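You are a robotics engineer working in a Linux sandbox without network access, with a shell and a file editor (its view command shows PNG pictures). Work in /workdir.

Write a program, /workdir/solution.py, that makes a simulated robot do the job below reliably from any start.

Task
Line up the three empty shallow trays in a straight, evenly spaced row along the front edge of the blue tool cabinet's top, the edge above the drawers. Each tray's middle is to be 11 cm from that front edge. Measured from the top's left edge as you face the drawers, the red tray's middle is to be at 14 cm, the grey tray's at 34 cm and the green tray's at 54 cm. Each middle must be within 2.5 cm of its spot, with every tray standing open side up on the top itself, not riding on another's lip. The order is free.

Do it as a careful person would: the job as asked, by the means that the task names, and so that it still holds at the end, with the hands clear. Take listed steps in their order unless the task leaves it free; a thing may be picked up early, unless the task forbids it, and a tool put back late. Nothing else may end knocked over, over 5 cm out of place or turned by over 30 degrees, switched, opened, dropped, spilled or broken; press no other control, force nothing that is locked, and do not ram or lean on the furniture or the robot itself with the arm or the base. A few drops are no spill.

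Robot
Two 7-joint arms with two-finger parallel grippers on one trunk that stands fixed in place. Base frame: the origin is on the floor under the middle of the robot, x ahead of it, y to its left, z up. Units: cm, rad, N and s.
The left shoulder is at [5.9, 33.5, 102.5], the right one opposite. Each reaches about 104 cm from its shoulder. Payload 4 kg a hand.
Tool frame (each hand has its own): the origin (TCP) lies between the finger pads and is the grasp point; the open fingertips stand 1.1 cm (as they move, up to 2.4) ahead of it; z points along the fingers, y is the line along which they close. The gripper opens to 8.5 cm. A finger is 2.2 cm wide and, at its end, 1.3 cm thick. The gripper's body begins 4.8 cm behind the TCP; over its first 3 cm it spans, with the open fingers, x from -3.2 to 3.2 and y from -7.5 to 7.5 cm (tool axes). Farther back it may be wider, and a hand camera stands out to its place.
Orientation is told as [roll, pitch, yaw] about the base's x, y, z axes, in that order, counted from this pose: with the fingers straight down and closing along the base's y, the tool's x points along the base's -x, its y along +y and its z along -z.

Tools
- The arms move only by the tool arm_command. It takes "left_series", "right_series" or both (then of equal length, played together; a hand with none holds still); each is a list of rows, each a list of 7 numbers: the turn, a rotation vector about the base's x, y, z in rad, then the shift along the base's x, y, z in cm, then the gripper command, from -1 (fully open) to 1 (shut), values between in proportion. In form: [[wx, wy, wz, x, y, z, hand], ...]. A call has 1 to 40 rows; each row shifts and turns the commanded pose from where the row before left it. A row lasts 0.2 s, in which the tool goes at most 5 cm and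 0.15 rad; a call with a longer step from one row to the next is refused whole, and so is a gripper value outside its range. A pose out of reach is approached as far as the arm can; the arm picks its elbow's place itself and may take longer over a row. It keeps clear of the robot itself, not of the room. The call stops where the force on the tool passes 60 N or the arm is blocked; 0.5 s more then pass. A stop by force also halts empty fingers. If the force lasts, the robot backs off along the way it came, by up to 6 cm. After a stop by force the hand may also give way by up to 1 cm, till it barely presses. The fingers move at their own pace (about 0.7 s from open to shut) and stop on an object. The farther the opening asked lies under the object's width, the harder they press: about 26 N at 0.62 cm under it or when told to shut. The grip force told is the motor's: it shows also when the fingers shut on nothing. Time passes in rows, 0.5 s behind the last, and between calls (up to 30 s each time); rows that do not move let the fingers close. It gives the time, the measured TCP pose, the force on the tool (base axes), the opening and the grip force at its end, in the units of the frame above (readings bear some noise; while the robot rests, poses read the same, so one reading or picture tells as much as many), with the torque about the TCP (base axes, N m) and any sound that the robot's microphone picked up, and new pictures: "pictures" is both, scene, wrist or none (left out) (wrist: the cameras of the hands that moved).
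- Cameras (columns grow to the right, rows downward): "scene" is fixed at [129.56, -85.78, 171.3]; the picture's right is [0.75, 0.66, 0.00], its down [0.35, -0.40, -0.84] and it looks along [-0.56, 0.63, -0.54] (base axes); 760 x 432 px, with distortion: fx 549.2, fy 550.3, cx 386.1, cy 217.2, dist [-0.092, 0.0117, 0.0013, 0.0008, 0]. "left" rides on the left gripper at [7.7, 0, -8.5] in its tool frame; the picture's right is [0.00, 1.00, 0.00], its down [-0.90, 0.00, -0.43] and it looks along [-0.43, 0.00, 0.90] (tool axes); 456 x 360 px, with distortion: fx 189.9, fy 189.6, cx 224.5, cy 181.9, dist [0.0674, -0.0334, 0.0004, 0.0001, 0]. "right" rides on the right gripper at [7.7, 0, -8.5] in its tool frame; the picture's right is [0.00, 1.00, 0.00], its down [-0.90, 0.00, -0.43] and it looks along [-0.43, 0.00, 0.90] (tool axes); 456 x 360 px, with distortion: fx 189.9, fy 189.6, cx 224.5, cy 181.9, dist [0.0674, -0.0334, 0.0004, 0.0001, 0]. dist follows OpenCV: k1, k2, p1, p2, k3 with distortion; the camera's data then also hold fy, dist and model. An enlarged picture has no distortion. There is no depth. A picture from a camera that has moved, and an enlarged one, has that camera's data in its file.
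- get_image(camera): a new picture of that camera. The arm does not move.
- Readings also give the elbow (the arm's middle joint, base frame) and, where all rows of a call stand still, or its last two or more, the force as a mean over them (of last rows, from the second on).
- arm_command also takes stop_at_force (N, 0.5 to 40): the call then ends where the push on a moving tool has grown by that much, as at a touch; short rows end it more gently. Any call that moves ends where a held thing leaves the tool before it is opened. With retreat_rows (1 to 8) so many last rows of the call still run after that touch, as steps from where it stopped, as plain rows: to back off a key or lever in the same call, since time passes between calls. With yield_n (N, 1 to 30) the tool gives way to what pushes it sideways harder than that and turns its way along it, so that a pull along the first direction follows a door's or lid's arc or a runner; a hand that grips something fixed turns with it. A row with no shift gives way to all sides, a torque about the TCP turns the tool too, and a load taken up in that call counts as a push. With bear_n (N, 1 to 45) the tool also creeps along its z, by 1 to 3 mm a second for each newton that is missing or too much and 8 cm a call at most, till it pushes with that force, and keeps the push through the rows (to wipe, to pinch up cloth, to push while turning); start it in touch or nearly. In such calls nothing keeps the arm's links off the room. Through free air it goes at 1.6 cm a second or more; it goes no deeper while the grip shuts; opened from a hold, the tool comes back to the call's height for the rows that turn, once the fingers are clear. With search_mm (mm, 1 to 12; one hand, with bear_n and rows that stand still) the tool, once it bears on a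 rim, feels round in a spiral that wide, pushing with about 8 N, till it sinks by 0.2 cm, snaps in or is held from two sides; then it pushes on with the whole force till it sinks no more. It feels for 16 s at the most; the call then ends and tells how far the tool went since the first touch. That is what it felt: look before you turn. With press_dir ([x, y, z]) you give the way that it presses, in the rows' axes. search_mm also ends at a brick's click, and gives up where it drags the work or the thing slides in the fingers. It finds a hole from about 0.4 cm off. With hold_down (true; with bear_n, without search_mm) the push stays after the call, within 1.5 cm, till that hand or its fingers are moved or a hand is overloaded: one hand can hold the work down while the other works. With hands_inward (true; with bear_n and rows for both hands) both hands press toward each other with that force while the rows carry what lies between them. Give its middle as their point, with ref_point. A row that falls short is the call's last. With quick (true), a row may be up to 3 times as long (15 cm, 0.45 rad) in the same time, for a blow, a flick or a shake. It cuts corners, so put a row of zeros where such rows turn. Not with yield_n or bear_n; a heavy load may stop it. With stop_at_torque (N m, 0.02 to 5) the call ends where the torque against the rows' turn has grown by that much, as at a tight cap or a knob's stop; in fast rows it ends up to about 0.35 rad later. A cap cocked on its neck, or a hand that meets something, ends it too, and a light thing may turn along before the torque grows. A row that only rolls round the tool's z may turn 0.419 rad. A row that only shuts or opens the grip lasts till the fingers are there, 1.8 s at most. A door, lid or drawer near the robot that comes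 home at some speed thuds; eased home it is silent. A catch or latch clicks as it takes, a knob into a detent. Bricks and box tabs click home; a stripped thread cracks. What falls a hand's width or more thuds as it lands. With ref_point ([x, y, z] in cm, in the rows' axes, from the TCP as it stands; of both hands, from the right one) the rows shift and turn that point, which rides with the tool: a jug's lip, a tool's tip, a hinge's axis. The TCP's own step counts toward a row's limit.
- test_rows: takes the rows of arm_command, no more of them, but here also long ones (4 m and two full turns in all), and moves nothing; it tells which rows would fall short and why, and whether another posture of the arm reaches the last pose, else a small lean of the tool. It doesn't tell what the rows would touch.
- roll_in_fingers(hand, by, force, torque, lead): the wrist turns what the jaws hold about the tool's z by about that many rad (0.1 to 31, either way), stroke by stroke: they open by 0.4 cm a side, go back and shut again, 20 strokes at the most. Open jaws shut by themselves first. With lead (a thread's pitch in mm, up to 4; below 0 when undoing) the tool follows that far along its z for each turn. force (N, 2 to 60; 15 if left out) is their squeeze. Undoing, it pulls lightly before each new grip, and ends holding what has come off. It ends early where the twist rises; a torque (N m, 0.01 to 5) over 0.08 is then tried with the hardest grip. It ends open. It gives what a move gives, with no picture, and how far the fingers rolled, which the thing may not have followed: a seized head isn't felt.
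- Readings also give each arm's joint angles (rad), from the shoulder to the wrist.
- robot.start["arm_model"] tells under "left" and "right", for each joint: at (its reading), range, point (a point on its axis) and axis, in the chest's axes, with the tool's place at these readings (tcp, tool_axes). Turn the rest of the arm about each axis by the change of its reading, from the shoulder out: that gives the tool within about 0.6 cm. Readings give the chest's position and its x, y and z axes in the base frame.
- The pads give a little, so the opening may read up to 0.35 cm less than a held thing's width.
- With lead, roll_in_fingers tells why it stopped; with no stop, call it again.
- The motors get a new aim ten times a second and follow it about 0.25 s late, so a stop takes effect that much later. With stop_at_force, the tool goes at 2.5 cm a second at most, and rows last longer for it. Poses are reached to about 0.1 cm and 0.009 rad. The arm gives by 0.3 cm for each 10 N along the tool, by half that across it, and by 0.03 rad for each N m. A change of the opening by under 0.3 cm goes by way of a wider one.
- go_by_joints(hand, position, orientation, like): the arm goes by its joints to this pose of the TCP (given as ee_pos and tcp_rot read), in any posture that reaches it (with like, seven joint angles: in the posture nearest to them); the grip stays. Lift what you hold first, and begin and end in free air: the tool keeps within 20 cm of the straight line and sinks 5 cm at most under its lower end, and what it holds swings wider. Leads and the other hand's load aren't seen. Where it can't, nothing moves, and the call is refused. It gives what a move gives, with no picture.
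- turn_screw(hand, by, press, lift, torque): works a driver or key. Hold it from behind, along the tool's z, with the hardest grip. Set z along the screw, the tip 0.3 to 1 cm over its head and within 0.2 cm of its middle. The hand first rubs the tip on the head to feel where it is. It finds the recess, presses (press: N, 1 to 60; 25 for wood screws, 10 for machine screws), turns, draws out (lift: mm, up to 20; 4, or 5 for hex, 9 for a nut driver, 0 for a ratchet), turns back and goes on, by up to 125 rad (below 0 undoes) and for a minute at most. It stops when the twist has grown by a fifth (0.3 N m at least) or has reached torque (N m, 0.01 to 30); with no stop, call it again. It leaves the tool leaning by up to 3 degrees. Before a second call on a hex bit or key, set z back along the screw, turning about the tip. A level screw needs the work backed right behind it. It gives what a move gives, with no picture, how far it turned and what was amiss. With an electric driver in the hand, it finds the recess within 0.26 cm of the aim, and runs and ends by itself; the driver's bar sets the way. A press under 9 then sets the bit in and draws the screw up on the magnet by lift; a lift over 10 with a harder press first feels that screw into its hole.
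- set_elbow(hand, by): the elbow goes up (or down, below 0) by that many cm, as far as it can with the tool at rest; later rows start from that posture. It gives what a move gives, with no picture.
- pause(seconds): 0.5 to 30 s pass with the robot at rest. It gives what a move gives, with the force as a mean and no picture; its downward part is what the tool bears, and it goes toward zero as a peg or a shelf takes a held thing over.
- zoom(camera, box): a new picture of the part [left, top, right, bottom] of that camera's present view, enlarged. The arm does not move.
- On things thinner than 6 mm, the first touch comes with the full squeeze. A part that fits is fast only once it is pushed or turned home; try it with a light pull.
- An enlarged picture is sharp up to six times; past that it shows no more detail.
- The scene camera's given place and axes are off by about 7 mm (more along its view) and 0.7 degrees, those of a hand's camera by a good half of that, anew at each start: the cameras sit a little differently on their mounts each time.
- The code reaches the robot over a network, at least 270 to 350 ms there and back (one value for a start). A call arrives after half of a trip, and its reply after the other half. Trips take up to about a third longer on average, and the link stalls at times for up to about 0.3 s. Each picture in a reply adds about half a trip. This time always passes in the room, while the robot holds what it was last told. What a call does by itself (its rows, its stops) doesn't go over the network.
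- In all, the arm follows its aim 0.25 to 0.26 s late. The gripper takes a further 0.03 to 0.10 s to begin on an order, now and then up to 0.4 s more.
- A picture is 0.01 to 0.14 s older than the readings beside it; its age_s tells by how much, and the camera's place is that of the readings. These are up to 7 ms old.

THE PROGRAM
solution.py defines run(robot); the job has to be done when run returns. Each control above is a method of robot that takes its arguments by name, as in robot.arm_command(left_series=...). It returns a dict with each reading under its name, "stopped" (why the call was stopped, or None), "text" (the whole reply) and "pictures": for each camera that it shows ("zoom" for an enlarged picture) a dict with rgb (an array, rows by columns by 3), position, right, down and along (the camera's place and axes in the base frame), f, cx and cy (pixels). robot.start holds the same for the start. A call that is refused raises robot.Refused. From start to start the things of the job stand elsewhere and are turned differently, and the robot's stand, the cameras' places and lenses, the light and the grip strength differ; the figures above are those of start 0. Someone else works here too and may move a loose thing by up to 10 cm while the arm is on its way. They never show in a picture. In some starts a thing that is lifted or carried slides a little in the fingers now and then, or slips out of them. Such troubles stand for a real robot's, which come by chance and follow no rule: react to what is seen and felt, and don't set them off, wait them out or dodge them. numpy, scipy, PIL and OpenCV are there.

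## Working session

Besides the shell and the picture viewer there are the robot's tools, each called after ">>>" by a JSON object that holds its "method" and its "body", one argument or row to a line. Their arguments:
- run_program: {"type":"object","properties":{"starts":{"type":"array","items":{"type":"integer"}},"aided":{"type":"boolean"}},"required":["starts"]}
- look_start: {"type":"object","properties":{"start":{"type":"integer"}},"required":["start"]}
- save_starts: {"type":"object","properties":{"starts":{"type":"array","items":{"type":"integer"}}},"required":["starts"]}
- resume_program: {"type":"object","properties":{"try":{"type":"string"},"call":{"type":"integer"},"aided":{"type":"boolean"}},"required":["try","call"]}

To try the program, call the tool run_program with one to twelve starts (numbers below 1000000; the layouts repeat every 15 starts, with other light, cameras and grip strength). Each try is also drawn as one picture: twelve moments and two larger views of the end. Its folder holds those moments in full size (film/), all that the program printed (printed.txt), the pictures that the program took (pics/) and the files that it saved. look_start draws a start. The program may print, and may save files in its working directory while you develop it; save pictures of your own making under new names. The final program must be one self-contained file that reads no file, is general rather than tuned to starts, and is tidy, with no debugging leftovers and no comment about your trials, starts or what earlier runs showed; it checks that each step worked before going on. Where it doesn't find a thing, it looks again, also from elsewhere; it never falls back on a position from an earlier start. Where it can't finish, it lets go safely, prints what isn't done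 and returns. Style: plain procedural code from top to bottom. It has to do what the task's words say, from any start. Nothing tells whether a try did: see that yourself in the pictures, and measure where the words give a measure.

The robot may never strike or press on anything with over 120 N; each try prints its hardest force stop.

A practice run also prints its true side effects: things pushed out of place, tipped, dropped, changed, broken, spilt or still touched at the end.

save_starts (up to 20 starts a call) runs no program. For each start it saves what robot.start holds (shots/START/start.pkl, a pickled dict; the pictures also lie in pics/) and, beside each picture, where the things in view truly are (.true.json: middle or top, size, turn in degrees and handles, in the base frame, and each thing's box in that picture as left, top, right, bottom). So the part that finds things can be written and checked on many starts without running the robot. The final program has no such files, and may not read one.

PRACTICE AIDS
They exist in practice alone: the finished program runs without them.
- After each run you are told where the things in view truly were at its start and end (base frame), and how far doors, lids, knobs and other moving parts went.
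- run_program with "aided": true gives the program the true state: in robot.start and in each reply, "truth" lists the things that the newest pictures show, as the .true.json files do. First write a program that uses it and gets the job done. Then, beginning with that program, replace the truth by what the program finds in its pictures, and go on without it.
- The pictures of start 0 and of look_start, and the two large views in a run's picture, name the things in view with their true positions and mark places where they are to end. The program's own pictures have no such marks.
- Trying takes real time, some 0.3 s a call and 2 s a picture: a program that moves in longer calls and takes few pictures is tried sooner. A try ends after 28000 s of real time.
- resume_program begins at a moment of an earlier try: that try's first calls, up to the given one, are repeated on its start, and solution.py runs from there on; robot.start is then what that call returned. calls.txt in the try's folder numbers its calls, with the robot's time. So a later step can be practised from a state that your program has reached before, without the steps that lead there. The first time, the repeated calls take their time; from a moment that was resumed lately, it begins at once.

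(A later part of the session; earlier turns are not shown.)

View /tmp/w.png

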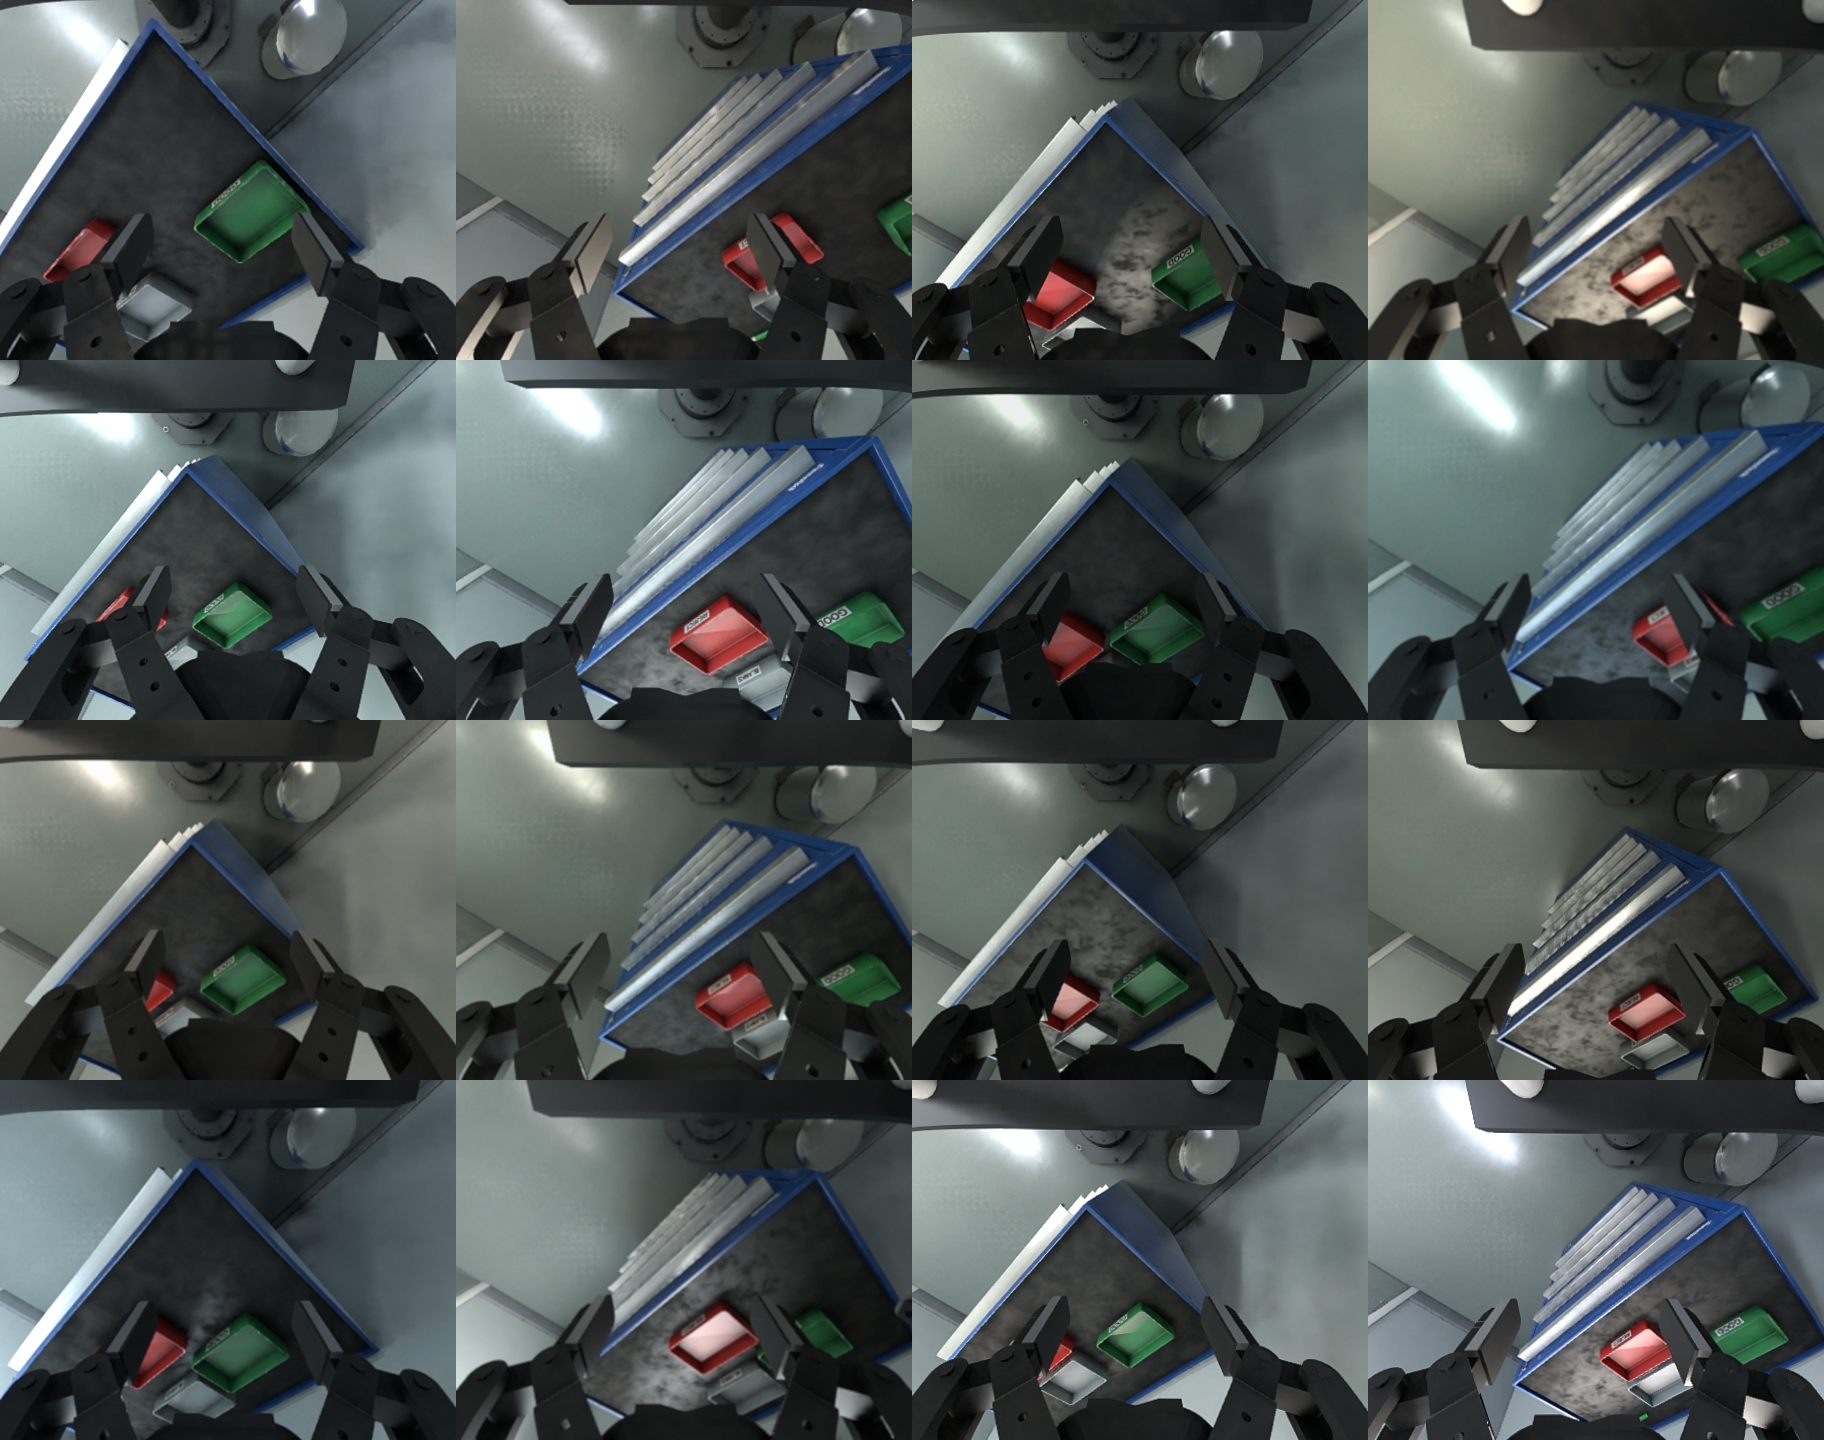

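View /tmp/z.png

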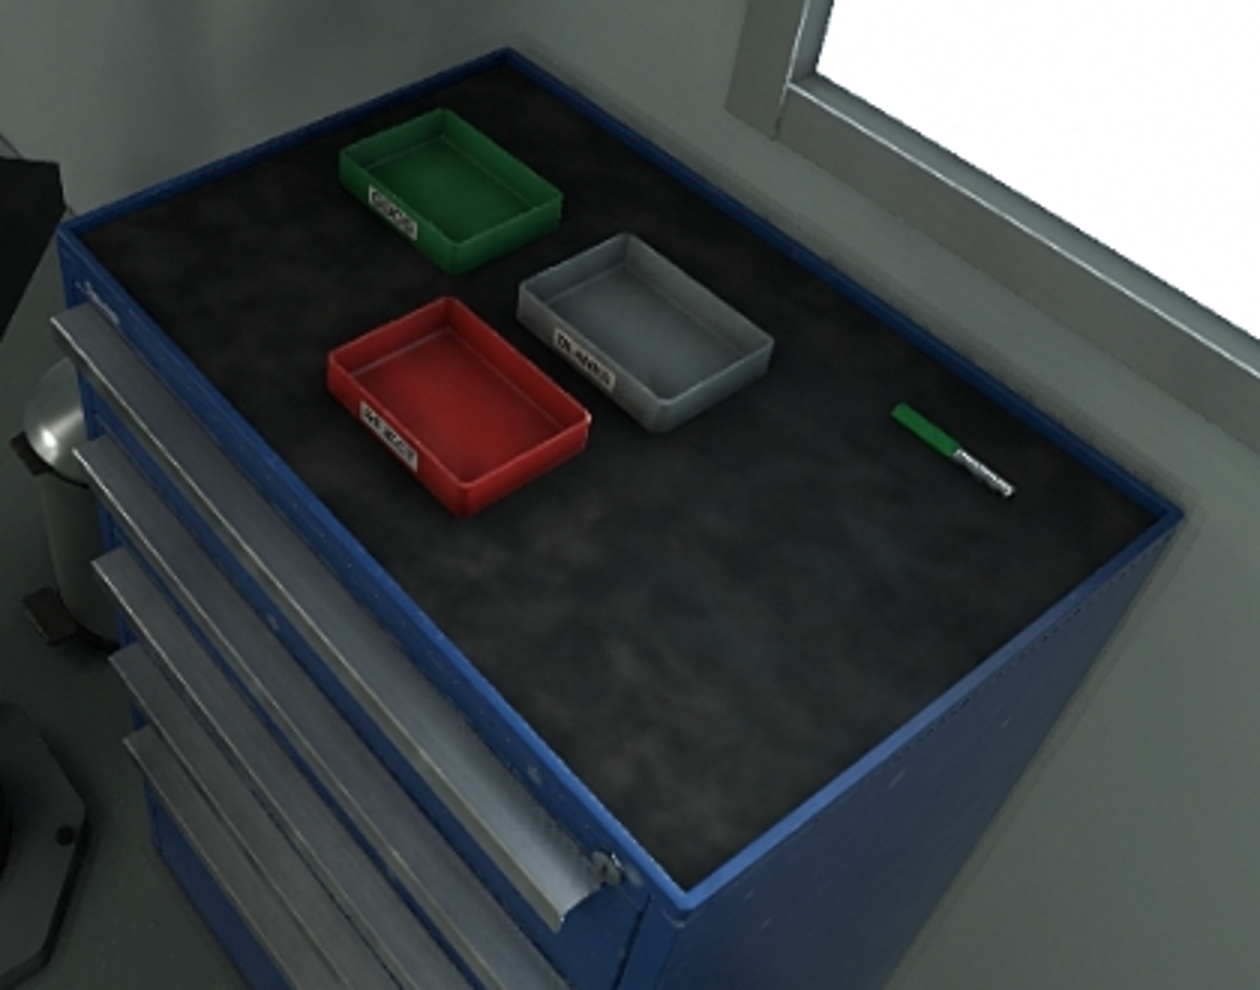

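```bash
cd /workdir; cat > solution.py <<'E'
import pickle
import numpy as np
from scipy.spatial.transform import Rotation as Rot

DOWN = np.diag([-1.0, 1.0, -1.0])
S = {}
LOG = []

def pose(hand):
    r = S['r']
    return np.array(r[hand + '_ee_pos']), Rot.from_euler('xyz', r[hand + '_tcp_rot']).as_matrix() @ DOWN

def tool(heading, lean):
    h = np.array([np.cos(heading), np.sin(heading), 0])
    z = h * np.sin(lean) + np.array([0, 0, -np.cos(lean)])
    x = h * np.cos(lean) + np.array([0, 0, np.sin(lean)])
    return np.column_stack([x, np.cross(z, x), z])

def note(tag, r):
    S['r'] = r
    LOG.append((tag, r))
    h = S.get('hand', 'left')
    print(tag, r['time_s'], r['stopped'], {k[len(h)+1:]: v for k, v in r.items() if k.startswith(h)})

def go(robot, tag, hand, p, R, grip, speed=3.0, **kw):
    S['hand'] = hand
    p0, R0 = pose(hand)
    w = Rot.from_matrix(R @ R0.T).as_rotvec()
    d = np.array(p) - p0
    n = int(max(np.ceil(np.linalg.norm(d) / speed), np.ceil(np.linalg.norm(w) / 0.13), 1))
    rows = [[*map(float, w / n), *map(float, d / n), grip]] * n
    note(tag, robot.arm_command(**{hand + '_series': rows}, **kw))

def things():
    return {t['name']: t for t in S['truth']}

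def run(robot):
    S['r'] = robot.start
    print(robot.start['truth'])
    T = robot.start['truth']
    if isinstance(T, dict):
        T = T.get('things') or T['scene']
    T = {t['name']: t for t in T}
    c = np.array(T['tool cabinet top']['top']); a = np.radians(T['tool cabinet top']['yaw'])
    u = np.array([np.cos(a), np.sin(a), 0]); v = np.array([-u[1], u[0], 0]); z = np.array([0, 0, 1.0])
    lean = np.radians(30)
    RL, RR = tool(a, lean), tool(a + np.pi / 2, lean)
    parkL = np.array([38, 28, 125.]); parkR = np.array([40, -30, 125.])
    go(robot, 'parkR', 'right', parkR, tool(a + np.pi / 2, np.radians(45)), -1)
    go(robot, 'parkL', 'left', parkL, tool(a, np.radians(45)), -1, pictures='both')
    note('img', robot.get_image(camera='right'))
    go(robot, 'watchL', 'left', c - 25 * u + 30 * z - 3 * v, tool(a, np.radians(42)), -1, pictures='both')
    for name, hand, gu in (('reject tray', 'left', -20), ('blanks tray', 'left', 0), ('finished parts tray', 'right', 20)):
        p = np.array(T[name]['centre']); p[2] = c[2]
        off = -5.4 * v if hand == 'left' else 7.4 * u
        R = RL if hand == 'left' else RR
        if hand == 'right':
            go(robot, 'parkL', 'left', parkL, tool(a, np.radians(45)), -1)
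            go(robot, 'watchR', 'right', c - 25 * v + 30 * z, tool(a + np.pi / 2, np.radians(37)), -1, pictures='both')
        go(robot, 'above', hand, p + off + 16 * z - 5 * (u if hand == 'left' else v), R, 0.2, pictures='wrist')
        go(robot, 'near', hand, p + off + 7.5 * z, R, 0.2, pictures='wrist')
        go(robot, 'touch', hand, p + off + 2.0 * z, R, 0.2, speed=0.4, stop_at_force=4)
        q = pose(hand)[0]
        go(robot, 'back', hand, q + 0.6 * z, R, 0.2, pictures='wrist')
        note('pause', robot.pause(seconds=1.0))
        q = pose(hand)[0]
        go(robot, 'grip', hand, q, R, 1, pictures='wrist')
        note('pause', robot.pause(seconds=1.0))
        go(robot, 'lift', hand, q + 2.5 * z, R, 1, speed=0.8, pictures='both')
        note('pause', robot.pause(seconds=1.0))
        g = c + gu * u - 12 * v
        if hand == 'right':
            go(robot, 'via', hand, c + 3 * v - 14 * u + off + (q[2] - c[2] + 2.5) * z, R, 1, speed=2)
            go(robot, 'via', hand, c + 3 * v + 20 * u + off + (q[2] - c[2] + 2.5) * z, R, 1, speed=2, pictures='wrist')
        go(robot, 'carry', hand, g + off + (q[2] - c[2] + 2.5) * z, R, 1, speed=2, pictures='both')
        note('pause', robot.pause(seconds=1.0))
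        go(robot, 'lower', hand, g + off + (q[2] - c[2] - 0.5) * z, R, 1, speed=0.3, stop_at_force=3)
        q = pose(hand)[0]
        go(robot, 'open', hand, q, R, 0.2)
        go(robot, 'up', hand, q + 12 * z, R, 0.2, pictures='wrist')
    go(robot, 'watchR', 'right', c - 25 * v + 30 * z, tool(a + np.pi / 2, np.radians(37)), -1, pictures='both')
    print(S['r']['text'])
    pickle.dump([(t, dict(r)) for t, r in LOG], open('log.pkl', 'wb'))
E
```

```text
(no output)
```

>>> {"method": "run_program", "body": {
  "starts": [5],
  "aided": true
}}

```text
start 5: the program crashed; ended at 10 s after 3 calls; force stops 0; side effects: none; picture: runs/003_start5/film.png
truly, at the start (base frame, cm): reject tray middle [72.8, -1.1, 97.6], turned -45.0 degrees; tool cabinet top top [74.5, 3.8, 96.0], turned -45.0 degrees; blanks tray middle [84.1, 7.8, 97.6], turned -45.0 degrees; finished parts tray middle [66.5, 17.8, 97.6], turned -45.0 degrees; top tool cabinet drawer middle [66.8, -3.9, 84.1], slid to 0.0 (shut 0.0, open 37.5)
truly, at the end (base frame, cm): reject tray middle [72.8, -1.1, 97.6], turned -45.0 degrees; tool cabinet top top [74.5, 3.8, 96.0], turned -45.0 degrees; blanks tray middle [84.1, 7.8, 97.6], turned -45.0 degrees; finished parts tray middle [66.5, 17.8, 97.6], turned -45.0 degrees
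truly, parts that move: top tool cabinet drawer slides from 0 (shut) to 375 (open) mm: 0 at the start, 0 to 0 on the way, 0 at the end
[{'name': 'reject tray', 'centre': [72.8, -1.1, 97.6], 'size': [15.0, 11.0, 3.2], 'yaw': -45.0, 'tilt': 0, 'foot_top_z': [96.0, 99.2]}, {'name': 'tool cabinet top', 'top': [74.5, 3.8, 96.0], 'size': [65.6, 43.6], 'yaw': -45.0}, {'name': 'blanks tray', 'centre': [84.1, 7.8, 97.6], 'size': [15.0, 11.0, 3.2], 'yaw': -45.0, 'tilt': 0, 'foot_top_z': [96.0, 99.2]}, {'name': 'finished parts tray', 'centre': [66.5, 17.8, 97.6], 'size': [15.0, 11.0, 3.2], 'yaw': -45.0, 'tilt': 0, 'foot_top_z': [96.0, 99.2]}, {'name': 'top tool cabinet drawer', 'centre': [66.8, -3.9, 84.1], 'handles': [[56.0, -14.7, 91.2]], 'moves': 'slides', 'axis': [-0.71, -0.71, 0.0], 'now': 0.0, 'shut_open': [0.0, 37.5]}]
parkR 4.6 None {'ee_pos': [40.06, -29.88, 125.02], 'tcp_rot': [-0.003, 0.789, -2.36], 'force': [0.0, -0.2, 0.3], 'wrist_torque': [-0.03, -0.02, -0.03], 'width': 8.52, 'grasp_force': 0.0, 'joint angles': [-1.065, -0.223, -0.33, 1.674, -0.86, 1.611, 1.456], 'elbow': [0.91, -25.1, 143.27], "joints allow a turn about the tool's z of": [4.712, -1.571]}
parkL 9.2 None {'ee_pos': [37.98, 28.09, 125.0], 'tcp_rot': [0.002, 0.786, 2.358], 'force': [-0.3, -0.2, -0.9], 'wrist_torque': [0.03, 0.05, 0.03], 'width': 8.54, 'grasp_force': 0.0, 'joint angles': [-0.065, -0.311, 0.314, 1.733, -0.627, 1.386, 1.18], 'elbow': [-6.55, 33.01, 142.5], "joints allow a turn about the tool's z of": [3.665, -4.538]}
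Traceback (most recent call last):
  File "solution.py", line 51, in run
    note('img', robot.get_image(camera='right'))
    ~~~~^^^^^^^^^^^^^^^^^^^^^^^^^^^^^^^^^^^^^^^^
  File "solution.py", line 23, in note
    print(tag, r['time_s'], r['stopped'], {k[len(h)+1:]: v for k, v in r.items() if k.startswith(h)})
               ~^^^^^^^^^^
KeyError: 'time_s'
```

```bash
cd /workdir; python3 - <<'E'
s=open('solution.py').read()
s=s.replace("note('img', robot.get_image(camera='right'))","r=robot.get_image(camera='right'); print(r.keys(), r['text']); LOG.append(('img', r))\n    r=robot.zoom(camera='right', box=[114,60,342,240]); print(r['text'], {k:(v if k!='rgb' else v.shape) for k,v in r['pictures']['zoom'].items()}); LOG.append(('zoom', r))\n    r=robot.zoom(camera='scene', box=[0,0,760,432]); print(r['text'], {k:(v if k!='rgb' else v.shape) for k,v in r['pictures']['zoom'].items()}); LOG.append(('zoom', r))\n    print(robot.test_rows(left_series=[[0,0,0,20,-20,0,-1],[0,0,0,20,-20,0,-1],[0,0,0,20,-20,0,-1]]))\n    print(robot.test_rows(left_series=[[0,0,0,20,-20,0,-1]]))")
open('solution.py','w').write(s)
E
```

```text
(no output)
```

>>> {"method": "run_program", "body": {
  "starts": [5],
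  "aided": true
}}

```text
start 5: the program ran to its end; ended at 126 s after 55 calls; force stops 0; side effects: none; picture: runs/004_start5/film.png
truly, at the start (base frame, cm): reject tray middle [72.8, -1.1, 97.6], turned -45.0 degrees; tool cabinet top top [74.5, 3.8, 96.0], turned -45.0 degrees; blanks tray middle [84.1, 7.8, 97.6], turned -45.0 degrees; finished parts tray middle [66.5, 17.8, 97.6], turned -45.0 degrees; top tool cabinet drawer middle [66.8, -3.9, 84.1], slid to 0.0 (shut 0.0, open 37.5)
truly, at the end (base frame, cm): reject tray middle [52.0, 9.4, 97.6], turned -45.0 degrees; tool cabinet top top [74.5, 3.8, 96.0], turned -45.0 degrees; blanks tray middle [70.1, -2.2, 97.6], turned -47.0 degrees; finished parts tray middle [61.5, 23.5, 97.6], turned -77.0 degrees; top tool cabinet drawer middle [66.8, -3.9, 84.1], slid to 0.0 (shut 0.0, open 37.5)
truly, parts that move: top tool cabinet drawer slides from 0 (shut) to 375 (open) mm: 0 at the start, 0 to 0 on the way, 0 at the end; second tool cabinet drawer slides from 0 (shut) to 375 (open) mm: 0 at the start, 0 to 0 on the way, 0 at the end; third tool cabinet drawer slides from 0 (shut) to 375 (open) mm: 0 at the start, 0 to 0 on the way, 0 at the end
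[0.01, 0.1, -0.04], 'wrist_torque': [-0.03, 0.01, -0.03], 'width': 0.0, 'grasp_force': 28.3, 'joint angles': [-0.066, 1.162, -0.628, 0.155, 0.246, 1.457, 0.724], 'elbow': [44.35, -35.72, 119.79]}
lower 118.7 None {'ee_pos': [85.25, -24.09, 98.62], 'tcp_rot': [0.003, 0.525, -2.349], 'force': [1.0, 1.2, 2.0], 'wrist_torque': [0.04, 0.02, 0.02], 'width': 0.0, 'grasp_force': 27.9, 'joint angles': [-0.131, 1.124, -0.637, 0.384, 0.234, 1.297, 0.721], 'elbow': [43.24, -38.57, 120.93], "joints allow a turn about the tool's z of": [3.84, -2.269]}
open 120.2 None {'ee_pos': [85.3, -24.07, 98.57], 'tcp_rot': [-0.005, 0.517, -2.36], 'force': [-0.9, -0.3, 2.2], 'wrist_torque': [-0.05, -0.02, -0.02], 'width': 3.37, 'grasp_force': 0.1, 'joint angles': [-0.12, 1.134, -0.632, 0.351, 0.236, 1.321, 0.714], 'elbow': [43.47, -38.05, 120.52], "joints allow a turn about the tool's z of": [3.84, -2.443]}
up 121.6 None {'ee_pos': [85.13, -23.99, 103.24], 'tcp_rot': [0.0, 0.526, -2.359], 'force': [0.5, -0.1, 0.1], 'wrist_torque': [-0.01, 0.04, -0.02], 'width': 3.37, 'grasp_force': 0.2, 'joint angles': [-0.031, 1.19, -0.611, 0.019, 0.237, 1.553, 0.737], 'elbow': [44.84, -34.85, 118.29], 'hand out of reach, approached as far as the arm can': 'row 3 (row 3: joint 4 at its end (1 is at the shoulder); short by 2.4 cm and 0.0 rad)', "joints allow a turn about the tool's z of": [3.665, -2.269]}
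watchR 125.7 None {'ee_pos': [56.69, -13.85, 126.01], 'tcp_rot': [0.005, 0.639, -2.354], 'force': [-0.8, 0.3, 0.7], 'wrist_torque': [0.02, -0.01, 0.03], 'width': 8.52, 'grasp_force': 0.1, 'joint angles': [-0.332, 0.234, -0.689, 1.152, -0.138, 1.232, 0.492], 'elbow': [14.71, -36.95, 143.44], "joints allow a turn about the tool's z of": [3.665, -3.316]}
time_s: 125.7
left_ee_pos: [37.97, 28.03, 125.08]
left_tcp_rot: [0.003, 0.787, 2.365]
left_force: [0.3, 0.2, 0.3]
left_wrist_torque: [-0.01, 0.04, 0.01]
left_width: 8.51
left_grasp_force: 0.1
left_joint angles: [0.211, -0.354, 0.457, 1.737, -0.522, 1.312, 1.061]
left_elbow: [-8.15, 36.69, 142.12]
right_ee_pos: [56.69, -13.85, 126.01]
right_tcp_rot: [0.005, 0.639, -2.354]
right_force: [-0.8, 0.3, 0.7]
right_wrist_torque: [0.02, -0.01, 0.03]
right_width: 8.52
right_grasp_force: 0.1
right_joint angles: [-0.332, 0.234, -0.689, 1.152, -0.138, 1.232, 0.492]
right_elbow: [14.71, -36.95, 143.44]
right joints allow a turn about the tool's z of: [3.665, -3.316]
chest position: [-0.01, 0.0, 102.47]
chest axes: [[1.0, 0.0, 0.0], [0.0, 1.0, 0.0], [0.0, 0.0, 1.0]]
```

```bash
cd /workdir; ls runs/004_start5 runs/004_start5/pics | head -80; sed -e "s/, 'elbow.*//" -e "s/'joint angles'/q/" runs/004_start5/printed.txt | cut -c1-900 | head -90
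```

```text
runs/004_start5:
calls.txt
film
film.png
log.pkl
pics
printed.txt
solution.py

runs/004_start5/pics:
000_left.json
000_left.png
000_right.json
000_right.png
000_scene.json
000_scene.png
002_left.json
002_left.png
002_scene.json
002_scene.png
003_right.json
003_right.png
004_zoom.json
004_zoom.png
005_zoom.json
005_zoom.png
008_left.json
008_left.png
008_scene.json
008_scene.png
009_left.json
009_left.png
010_left.json
010_left.png
013_left.json
013_left.png
015_left.json
015_left.png
018_left.json
018_left.png
018_scene.json
018_scene.png
020_left.json
020_left.png
020_scene.json
020_scene.png
025_left.json
025_left.png
026_left.json
026_left.png
027_left.json
027_left.png
030_left.json
030_left.png
033_left.json
033_left.png
035_left.json
035_left.png
035_scene.json
035_scene.png
037_left.json
037_left.png
037_scene.json
037_scene.png
042_left.json
042_left.png
045_right.json
045_right.png
045_scene.json
045_scene.png
046_right.json
046_right.png
047_right.json
047_right.png
050_right.json
050_right.png
053_right.json
053_right.png
056_right.json
056_right.png
[{'name': 'reject tray', 'centre': [72.8, -1.1, 97.6], 'size': [15.0, 11.0, 3.2], 'yaw': -45.0, 'tilt': 0, 'foot_top_z': [96.0, 99.2]}, {'name': 'tool cabinet top', 'top': [74.5, 3.8, 96.0], 'size': [65.6, 43.6], 'yaw': -45.0}, {'name': 'blanks tray', 'centre': [84.1, 7.8, 97.6], 'size': [15.0, 11.0, 3.2], 'yaw': -45.0, 'tilt': 0, 'foot_top_z': [96.0, 99.2]}, {'name': 'finished parts tray', 'centre': [66.5, 17.8, 97.6], 'size': [15.0, 11.0, 3.2], 'yaw': -45.0, 'tilt': 0, 'foot_top_z': [96.0, 99.2]}, {'name': 'top tool cabinet drawer', 'centre': [66.8, -3.9, 84.1], 'handles': [[56.0, -14.7, 91.2]], 'moves': 'slides', 'axis': [-0.71, -0.71, 0.0], 'now': 0.0, 'shut_open': [0.0, 37.5]}]
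parkR 4.5 None {'ee_pos': [40.1, -29.94, 125.08], 'tcp_rot': [-0.002, 0.785, -2.361], 'force': [0.3, -0.4, 0.2], 'wrist_torque': [-0.01, 0.0, 0.0], 'width': 8.52, 'grasp_force': 0.0, q: [-1.056, -0.222, -0.326, 1.669, -0.855, 1.609, 1.447]
parkL 9.1 None {'ee_pos': [38.03, 28.11, 125.06], 'tcp_rot': [-0.002, 0.789, 2.361], 'force': [-0.6, -0.2, -1.0], 'wrist_torque': [0.03, 0.03, 0.04], 'width': 8.54, 'grasp_force': 0.0, q: [-0.065, -0.314, 0.312, 1.735, -0.627, 1.379, 1.176]
dict_keys(['stopped', 'text', 'taken', 'truth', 'pictures']) taken
2.03 times; it has an f, cx and cy of its own {'position': array([ 39.81, -30.3 , 136.53]), 'right': array([ 7.064e-01, -7.078e-01, -5.000e-04]), 'down': array([-0.6674, -0.666 , -0.3331]), 'along': array([ 0.2355,  0.2356, -0.9429]), 'f': 385.0, 'cx': 221.2, 'cy': 242.3, 'age_s': 0.101, 'rgb': (360, 456, 3)}
0.94 times; it has an f, cx and cy of its own {'position': array([125.83, -92.44, 173.64]), 'right': array([0.812 , 0.5836, 0.    ]), 'down': array([ 0.3221, -0.4481, -0.834 ]), 'along': array([-0.4867,  0.6772, -0.5518]), 'f': 515.5, 'cx': 387.5, 'cy': 219.1, 'age_s': 0.102, 'rgb': (434, 760, 3)}
{'stopped': None, 'text': 'left hand would fall short: row 2, 3 (row 2: joint 4 at its end (1 is at the shoulder); short by 5.2 cm and 0.0 rad; no clear posture reaches the last pose from here)', 'left hand would fall short': 'row 2, 3 (row 2: joint 4 at its end (1 is at the shoulder); short by 5.2 cm and 0.0 rad; no clear posture reaches the last pose from here)', 'truth': [{'name': 'reject tray', 'centre': [72.8, -1.1, 97.6], 'size': [15.0, 11.0, 3.2], 'yaw': -45.0, 'tilt': 0, 'foot_top_z': [96.0, 99.2]}, {'name': 'tool cabinet top', 'top': [74.5, 3.8, 96.0], 'size': [65.6, 43.6], 'yaw': -45.0}, {'name': 'blanks tray', 'centre': [84.1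, 7.8, 97.6], 'size': [15.0, 11.0, 3.2], 'yaw': -45.0, 'tilt': 0, 'foot_top_z': [96.0, 99.2]}, {'name': 'finished parts tray', 'centre': [66.5, 17.8, 97.6], 'size': [15.0, 11.0, 3.2], 'yaw': -45.0, 'tilt': 0, 'foot_top_z': [96.0, 99.2]}], 'pictures': {}}
{'stopped': None, 'text': 'every row is in reach', 'every row is in reach': '', 'truth': [{'name': 'reject tray', 'centre': [72.8, -1.1, 97.6], 'size': [15.0, 11.0, 3.2], 'yaw': -45.0, 'tilt': 0, 'foot_top_z': [96.0, 99.2]}, {'name': 'tool cabinet top', 'top': [74.5, 3.8, 96.0], 'size': [65.6, 43.6], 'yaw': -45.0}, {'name': 'blanks tray', 'centre': [84.1, 7.8, 97.6], 'size': [15.0, 11.0, 3.2], 'yaw': -45.0, 'tilt': 0, 'foot_top_z': [96.0, 99.2]}, {'name': 'finished parts tray', 'centre': [66.5, 17.8, 97.6], 'size': [15.0, 11.0, 3.2], 'yaw': -45.0, 'tilt': 0, 'foot_top_z': [96.0, 99.2]}], 'pictures': {}}
watchL 13.7 None {'ee_pos': [54.7, 19.21, 125.98], 'tcp_rot': [0.009, 0.728, 2.354], 'force': [-1.3, -0.9, -0.2], 'wrist_torque': [-0.01, -0.02, 0.01], 'width': 8.54, 'grasp_force': 0.0, q: [0.058, 0.075, 0.099, 1.349, -0.56, 1.236, 0.885]
above 16.8 None {'ee_pos': [65.42, -1.36, 111.94], 'tcp_rot': [-0.011, 0.525, 2.354], 'force': [-1.2, 0.5, 0.6], 'wrist_torque': [0.0, 0.0, 0.0], 'width': 3.43, 'grasp_force': 0.0, q: [0.475, 0.557, 0.045, 0.998, -0.206, 1.093, 0.389]
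near 18.6 None {'ee_pos': [68.9, -4.95, 103.54], 'tcp_rot': [0.003, 0.524, 2.354], 'force': [0.0, -0.6, 1.7], 'wrist_torque': [0.09, 0.0, -0.02], 'width': 3.43, 'grasp_force': 0.0, q: [0.487, 0.709, 0.026, 0.991, -0.216, 0.951, 0.4]
touch 22.3 stopped in row 14 (left hand): the force on the tool changed by as much as was asked; the commanded pose now lies on the row's line, as far along as the tool got {'ee_pos': [69.09, -4.86, 98.94], 'tcp_rot': [0.003, 0.524, 2.363], 'force': [0.4, -0.6, 1.4], 'wrist_torque': [0.0, -0.01, -0.02], 'width': 3.43, 'grasp_force': 0.2, q: [0.482, 0.737, 0.014, 1.089, -0.222, 0.826, 0.415]
back 23.4 None {'ee_pos': [68.97, -4.79, 99.49], 'tcp_rot': [-0.005, 0.526, 2.349], 'force': [0.0, 0.9, 0.5], 'wrist_torque': [0.0, 0.0, 0.0], 'width': 3.43, 'grasp_force': 0.2, q: [0.482, 0.728, 0.012, 1.087, -0.216, 0.834, 0.422]
pause 25.4 None {'ee_pos': [68.99, -4.78, 99.5], 'tcp_rot': [-0.005, 0.526, 2.351], 'force': [-0.4, 0.0, 0.3], 'mean force': [0.21, 0.21, 0.02], 'wrist_torque': [-0.02, 0.03, 0.0], 'width': 3.43, 'grasp_force': 0.0, q: [0.482, 0.728, 0.012, 1.087, -0.216, 0.833, 0.422]
grip 26.9 None {'ee_pos': [69.05, -4.79, 99.56], 'tcp_rot': [0.004, 0.526, 2.355], 'force': [0.2, -0.4, -0.1], 'wrist_torque': [0.03, 0.0, 0.04], 'width': 0.28, 'grasp_force': 29.0, q: [0.476, 0.731, 0.009, 1.08, -0.222, 0.841, 0.424]
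pause 28.8 None {'ee_pos': [69.04, -4.79, 99.57], 'tcp_rot': [0.004, 0.526, 2.355], 'force': [1.2, 0.3, 0.5], 'mean force': [-0.03, 0.17, -0.2], 'wrist_torque': [0.03, -0.04, -0.06], 'width': 0.28, 'grasp_force': 29.0, q: [0.476, 0.73, 0.009, 1.08, -0.222, 0.841, 0.424]
lift 30.4 None {'ee_pos': [68.94, -4.84, 102.04], 'tcp_rot': [-0.005, 0.516, 2.36], 'force': [0.1, 0.3, -1.3], 'wrist_torque': [-0.02, 0.0, 0.0], 'width': 0.28, 'grasp_force': 29.1, q: [0.49, 0.717, 0.026, 1.021, -0.204, 0.916, 0.389]
pause 32.6 None {'ee_pos': [68.92, -4.83, 101.97], 'tcp_rot': [-0.004, 0.516, 2.36], 'force': [-0.5, -0.9, -1.0], 'mean force': [-0.05, 0.05, -0.57], 'wrist_torque': [-0.03, 0.01, 0.0], 'width': 0.28, 'grasp_force': 28.9, q: [0.49, 0.717, 0.026, 1.021, -0.206, 0.915, 0.389]
carry 35.8 None {'ee_pos': [48.11, 5.56, 101.91], 'tcp_rot': [0.005, 0.522, 2.356], 'force': [0.7, 0.8, -0.4], 'wrist_torque': [0.0, 0.07, 0.01], 'width': 0.28, 'grasp_force': 28.5, q: [0.424, 0.187, -0.065, 1.885, -0.258, 0.585, 0.482]
pause 37.9 None {'ee_pos': [48.1, 5.54, 101.87], 'tcp_rot': [0.005, 0.52, 2.356], 'force': [0.2, 0.5, -2.0], 'mean force': [0.0, 0.12, -0.99], 'wrist_torque': [-0.03, 0.02, 0.0], 'width': 0.28, 'grasp_force': 29.4, q: [0.424, 0.188, -0.065, 1.883, -0.257, 0.586, 0.482]
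lower 40.7 stopped in row 10 (left hand): the force on the tool changed by as much as was asked; the commanded pose now lies on the row's line, as far along as the tool got {'ee_pos': [48.11, 5.65, 99.57], 'tcp_rot': [0.0, 0.525, 2.353], 'force': [0.6, -0.8, -0.5], 'wrist_torque': [0.0, 0.04, 0.0], 'width': 0.28, 'grasp_force': 28.9, q: [0.412, 0.216, -0.08, 1.936, -0.279, 0.501, 0.515]
open 42.3 None {'ee_pos': [48.11, 5.64, 99.58], 'tcp_rot': [0.0, 0.525, 2.363], 'force': [0.1, 0.3, -0.8], 'wrist_torque': [-0.03, 0.04, -0.02], 'width': 3.41, 'grasp_force': 0.1, q: [0.421, 0.215, -0.075, 1.937, -0.272, 0.497, 0.497]
up 44.0 None {'ee_pos': [48.13, 5.66, 111.62], 'tcp_rot': [-0.002, 0.529, 2.355], 'force': [-0.4, 0.0, 0.5], 'wrist_torque': [0.0, 0.01, 0.02], 'width': 3.41, 'grasp_force': 0.0, q: [0.433, 0.101, -0.051, 1.662, -0.19, 0.878, 0.389]
above 47.0 None {'ee_pos': [76.74, 7.66, 112.0], 'tcp_rot': [0.002, 0.52, 2.352], 'force': [-0.6, 0.9, 1.0], 'wrist_torque': [0.03, 0.01, 0.01], 'width': 3.41, 'grasp_force': 0.1, q: [0.232, 0.838, -0.007, 0.468, -0.265, 1.389, 0.543]
near 48.7 None {'ee_pos': [80.37, 3.84, 103.5], 'tcp_rot': [0.002, 0.521, 2.352], 'force': [-0.2, 0.2, 0.0], 'wrist_torque': [0.02, -0.01, -0.01], 'width': 3.41, 'grasp_force': 0.1, q: [0.276, 0.981, -0.005, 0.449, -0.257, 1.258, 0.534]
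touch 52.6 stopped in row 14 (left hand): the force on the tool changed by as much as was asked; the commanded pose now lies on the row's line, as far along as the tool got {'ee_pos': [80.16, 3.99, 98.95], 'tcp_rot': [-0.002, 0.534, 2.36], 'force': [-0.4, 0.2, 0.4], 'wrist_torque': [0.05, -0.03, 0.03], 'width': 3.41, 'grasp_force': 0.1, q: [0.269, 0.946, -0.023, 0.675, -0.262, 1.059, 0.578]
back 53.6 None {'ee_pos': [80.14, 3.96, 99.47], 'tcp_rot': [-0.002, 0.518, 2.36], 'force': [0.5, 0.4, -1.0], 'wrist_torque': [-0.03, 0.02, 0.01], 'width': 3.41, 'grasp_force': 0.1, q: [0.276, 0.956, -0.014, 0.628, -0.253, 1.107, 0.562]
pause 55.5 None {'ee_pos': [80.16, 3.98, 99.48], 'tcp_rot': [-0.004, 0.518, 2.36], 'force': [0.1, -0.2, -0.1], 'mean force': [-0.06, -0.1, 0.11], 'wrist_torque': [-0.02, -0.02, 0.01], 'width': 3.41, 'grasp_force': 0.0, q: [0.276, 0.956, -0.014, 0.628, -0.253, 1.105, 0.562]
grip 57.1 None {'ee_pos': [80.18, 4.01, 99.5], 'tcp_rot': [0.005, 0.516, 2.354], 'force': [0.6, 0.4, 0.3], 'wrist_torque': [0.07, -0.01, -0.01], 'width': 0.28, 'grasp_force': 29.2, q: [0.269, 0.965, -0.021, 0.609, -0.258, 1.124, 0.571]
pause 59.1 None {'ee_pos': [80.18, 4.01, 99.52], 'tcp_rot': [0.005, 0.518, 2.356], 'force': [0.1, 0.9, 0.7], 'mean force': [0.03, 0.07, 0.02], 'wrist_torque': [0.05, -0.02, 0.01], 'width': 0.28, 'grasp_force': 29.4, q: [0.269, 0.965, -0.021, 0.607, -0.258, 1.124, 0.569]
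lift 60.7 None {'ee_pos': [80.09, 3.97, 101.98], 'tcp_rot': [0.0, 0.527, 2.353], 'force': [-0.1, 0.3, -0.6], 'wrist_torque': [-0.04, 0.05, 0.01], 'width': 0.28, 'grasp_force': 28.8, q: [0.272, 0.953, -0.017, 0.56, -0.253, 1.173, 0.555]
pause 62.8 None {'ee_pos': [80.1, 3.97, 101.97], 'tcp_rot': [0.0, 0.527, 2.353], 'force': [-0.5, 0.5, 0.0], 'mean force': [0.15, -0.03, -0.81], 'wrist_torque': [-0.04, 0.03, -0.02], 'width': 0.28, 'grasp_force': 29.0, q: [0.271, 0.953, -0.017, 0.56, -0.253, 1.171, 0.555]
carry 65.5 stopped in row 10 (left hand): the held thing left the tool; the commanded pose is now the measured one {'ee_pos': [67.24, -5.13, 101.97], 'tcp_rot': [0.0, 0.529, 2.349], 'force': [-0.8, -1.0, -0.8], 'wrist_torque': [0.12, -0.06, 0.05], 'width': 0.01, 'grasp_force': 27.4, q: [0.489, 0.675, -0.002, 1.107, -0.197, 0.86, 0.391]
pause 67.6 None {'ee_pos': [67.36, -4.89, 101.93], 'tcp_rot': [-0.002, 0.527, 2.353], 'force': [0.6, 0.3, -0.4], 'mean force': [0.15, 0.06, 0.2], 'wrist_torque': [-0.03, -0.02, 0.04], 'width': 0.01, 'grasp_force': 27.6, q: [0.489, 0.677, 0.0, 1.105, -0.195, 0.86, 0.391]
lower 73.2 None {'ee_pos': [62.1, -8.5, 99.07], 'tcp_rot': [-0.002, 0.527, 2.351], 'force': [0.5, 0.3, 0.4], 'wrist_torque': [-0.03, 0.05, -0.02], 'width': 0.01, 'grasp_force': 27.1, q: [0.602, 0.632, 0.019, 1.285, -0.166, 0.714, 0.297]
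open 74.7 None {'ee_pos': [62.08, -8.52, 99.08], 'tcp_rot': [0.003, 0.518, 2.363], 'force': [0.0, 0.5, -0.2], 'wrist_torque': [0.0, 0.01, 0.0], 'width': 3.39, 'grasp_force': 0.1, q: [0.607, 0.635, 0.024, 1.271, -0.166, 0.731, 0.283]
up 76.5 None {'ee_pos': [62.18, -8.47, 110.98], 'tcp_rot': [0.004, 0.523, 2.354], 'force': [0.5, -0.4, -0.4], 'wrist_torque': [0.01, -0.02, 0.03], 'width': 3.39, 'grasp_force': 0.0, q: [0.606, 0.581, 0.033, 0.984, -0.14, 1.065, 0.241]
parkL 80.7 None {'ee_pos': [37.96, 28.09, 125.13], 'tcp_rot': [0.003, 0.791, 2.365], 'force': [0.5, -0.6, -0.2], 'wrist_torque': [0.02, 0.01, -0.03], 'width': 8.51, 'grasp_force': 0.0, q: [0.211, -0.356, 0.459, 1.738, -0.524, 1.312, 1.065]
watchR 83.8 None {'ee_pos': [56.81, -13.92, 126.03], 'tcp_rot': [0.004, 0.647, -2.358], 'force': [-0.3, 0.2, 0.2], 'wrist_torque': [0.0, 0.03, -0.04], 'width': 8.52, 'grasp_force': 0.0, q: [-0.438, 0.258, -0.85, 1.159, -0.073, 1.215, 0.452]
above 87.7 None {'ee_pos': [68.22, 9.02, 112.16], 'tcp_rot': [-0.007, 0.52, -2.355], 'force': [-0.1, 1.2, -0.7], 'wrist_torque': [-0.03, 0.03, 0.0], 'width': 3.46, 'grasp_force': 0.0, q: [0.379, 0.826, -0.606, 0.579, 0.396, 1.292, 0.084]
near 89.6 None {'ee_pos': [71.75, 12.58, 103.31], 'tcp_rot': [0.004, 0.529, -2.358], 'force': [0.3, 0.0, -0.7], 'wrist_torque': [0.02, -0.02, 0.01], 'width': 3.46, 'grasp_force': 0.2, q: [0.424, 0.962, -0.559, 0.585, 0.422, 1.136, 0.066]
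touch 93.7 stopped in row 14 (right hand): the force on the tool changed by as much as was asked; the commanded pose now lies on the row's line, as far along as the tool got {'ee_pos': [71.77, 12.53, 98.56], 'tcp_rot': [0.002, 0.52, -2.351], 'force': [0.7, 0.2, 1.0], 'wrist_torque': [0.05, 0.01, 0.03], 'width': 3.46, 'grasp_force': 0.4, q: [0.4, 0.979, -0.548, 0.705, 0.422, 1.018, 0.054]
back 94.9 None {'ee_pos': [71.74, 12.58, 99.18], 'tcp_rot': [0.003, 0.522, -2.36], 'force': [-0.2, 0.7, -0.6], 'wrist_torque': [-0.02, 0.04, -0.02], 'width': 3.46, 'grasp_force': 0.1, q: [0.405, 0.972, -0.543, 0.698, 0.422, 1.026, 0.044]
pause 96.9 None {'ee_pos': [71.75, 12.56, 99.17], 'tcp_rot': [0.002, 0.522, -2.36], 'force': [0.3, 0.6, -0.5], 'mean force': [0.09, -0.06, -0.1], 'wrist_torque': [0.0, 0.01, 0.02], 'width': 3.46, 'grasp_force': 0.1, q: [0.405, 0.972, -0.543, 0.698, 0.422, 1.026, 0.044]
grip 99.2 None {'ee_pos': [71.7, 12.67, 99.14], 'tcp_rot': [-0.003, 0.524, -2.354], 'force': [0.0, -0.3, -0.1], 'wrist_torque': [-0.01, 0.03, -0.01], 'width': 0.0, 'grasp_force': 27.8, q: [0.4, 0.974, -0.55, 0.696, 0.417, 1.026, 0.056]
pause 101.2 None {'ee_pos': [71.71, 12.66, 99.15], 'tcp_rot': [-0.003, 0.524, -2.354], 'force': [1.0, -0.5, 0.0], 'mean force': [-0.09, -0.01, -0.03], 'wrist_torque': [-0.01, -0.01, 0.01], 'width': 0.0, 'grasp_force': 27.3, q: [0.4, 0.974, -0.55, 0.696, 0.417, 1.026, 0.056]
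lift 102.8 None {'ee_pos': [71.69, 12.6, 101.7], 'tcp_rot': [-0.005, 0.524, -2.353], 'force': [-1.0, 0.5, -0.4], 'wrist_torque': [0.0, 0.06, 0.01], 'width': 0.0, 'grasp_force': 27.4, q: [0.414, 0.967, -0.552, 0.625, 0.407, 1.1, 0.073]
pause 104.9 None {'ee_pos': [71.72, 12.57, 101.67], 'tcp_rot': [-0.003, 0.524, -2.354], 'force': [-0.2, 0.3, -0.4], 'mean force': [0.22, 0.14, -0.14], 'wrist_torque': [0.02, -0.02, -0.02], 'width': 0.0, 'grasp_force': 27.2, q: [0.412, 0.967, -0.552, 0.625, 0.407, 1.1, 0.073]
via 106.1 None {'ee_pos': [71.94, 10.59, 101.71], 'tcp_rot': [0.0, 0.523, -2.362], 'force': [1.3, -1.0, -0.5], 'wrist_torque': [0.01, 0.06, 0.04], 'width': 0.0, 'grasp_force': 27.9, q: [0.372, 0.935, -0.555, 0.695, 0.401, 1.065, 0.075]
via 108.8 None {'ee_pos': [82.52, -0.28, 101.54], 'tcp_rot': [0.003, 0.534, -2.358], 'force': [0.4, -0.5, 0.1], 'wrist_torque': [0.02, -0.03, -0.02], 'width': 0.0, 'grasp_force': 27.8, q: [0.305, 1.201, -0.578, 0.063, 0.346, 1.401, 0.424]
carry 112.9 None {'ee_pos': [85.44, -23.93, 101.81], 'tcp_rot': [0.004, 0.524, -2.356], 'force': [0.7, 0.3, 0.3], 'wrist_torque': [0.04, -0.01, -0.03], 'width': 0.0, 'grasp_force': 27.1, q: [-0.066, 1.162, -0.628, 0.155, 0.246, 1.459, 0.726]
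pause 115.0 None {'ee_pos': [85.46, -23.95, 101.82], 'tcp_rot': [0.004, 0.525, -2.358], 'force': [0.0, -0.2, -0.4], 'mean force': [0.01, 0.1, -0.04], 'wrist_torque': [-0.03, 0.01, -0.03], 'width': 0.0, 'grasp_force': 28.3, q: [-0.066, 1.162, -0.628, 0.155, 0.246, 1.457, 0.724]
lower 118.7 None {'ee_pos': [85.25, -24.09, 98.62], 'tcp_rot': [0.003, 0.525, -2.349], 'force': [1.0, 1.2, 2.0], 'wrist_torque': [0.04, 0.02, 0.02], 'width': 0.0, 'grasp_force': 27.9, q: [-0.131, 1.124, -0.637, 0.384, 0.234, 1.297, 0.721]
open 120.2 None {'ee_pos': [85.3, -24.07, 98.57], 'tcp_rot': [-0.005, 0.517, -2.36], 'force': [-0.9, -0.3, 2.2], 'wrist_torque': [-0.05, -0.02, -0.02], 'width': 3.37, 'grasp_force': 0.1, q: [-0.12, 1.134, -0.632, 0.351, 0.236, 1.321, 0.714]
up 121.6 None {'ee_pos': [85.13, -23.99, 103.24], 'tcp_rot': [0.0, 0.526, -2.359], 'force': [0.5, -0.1, 0.1], 'wrist_torque': [-0.01, 0.04, -0.02], 'width': 3.37, 'grasp_force': 0.2, q: [-0.031, 1.19, -0.611, 0.019, 0.237, 1.553, 0.737]
watchR 125.7 None {'ee_pos': [56.69, -13.85, 126.01], 'tcp_rot': [0.005, 0.639, -2.354], 'force': [-0.8, 0.3, 0.7], 'wrist_torque': [0.02, -0.01, 0.03], 'width': 8.52, 'grasp_force': 0.1, q: [-0.332, 0.234, -0.689, 1.152, -0.138, 1.232, 0.492]
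time_s: 125.7
left_ee_pos: [37.97, 28.03, 125.08]
left_tcp_rot: [0.003, 0.787, 2.365]
left_force: [0.3, 0.2, 0.3]
left_wrist_torque: [-0.01, 0.04, 0.01]
left_width: 8.51
left_grasp_force: 0.1
left_joint angles: [0.211, -0.354, 0.457, 1.737, -0.522, 1.312, 1.061]
left_elbow: [-8.15, 36.69, 142.12]
right_ee_pos: [56.69, -13.85, 126.01]
right_tcp_rot: [0.005, 0.639, -2.354]
right_force: [-0.8, 0.3, 0.7]
right_wrist_torque: [0.02, -0.01, 0.03]
right_width: 8.52
right_grasp_force: 0.1
right_joint angles: [-0.332, 0.234, -0.689, 1.152, -0.138, 1.232, 0.492]
right_elbow: [14.71, -36.95, 143.44]
right joints allow a turn about the tool's z of: [3.665, -3.316]
chest position: [-0.01, 0.0, 102.47]
chest axes: [[1.0, 0.0, 0.0], [0.0, 1.0, 0.0], [0.0, 0.0, 1.0]]
```

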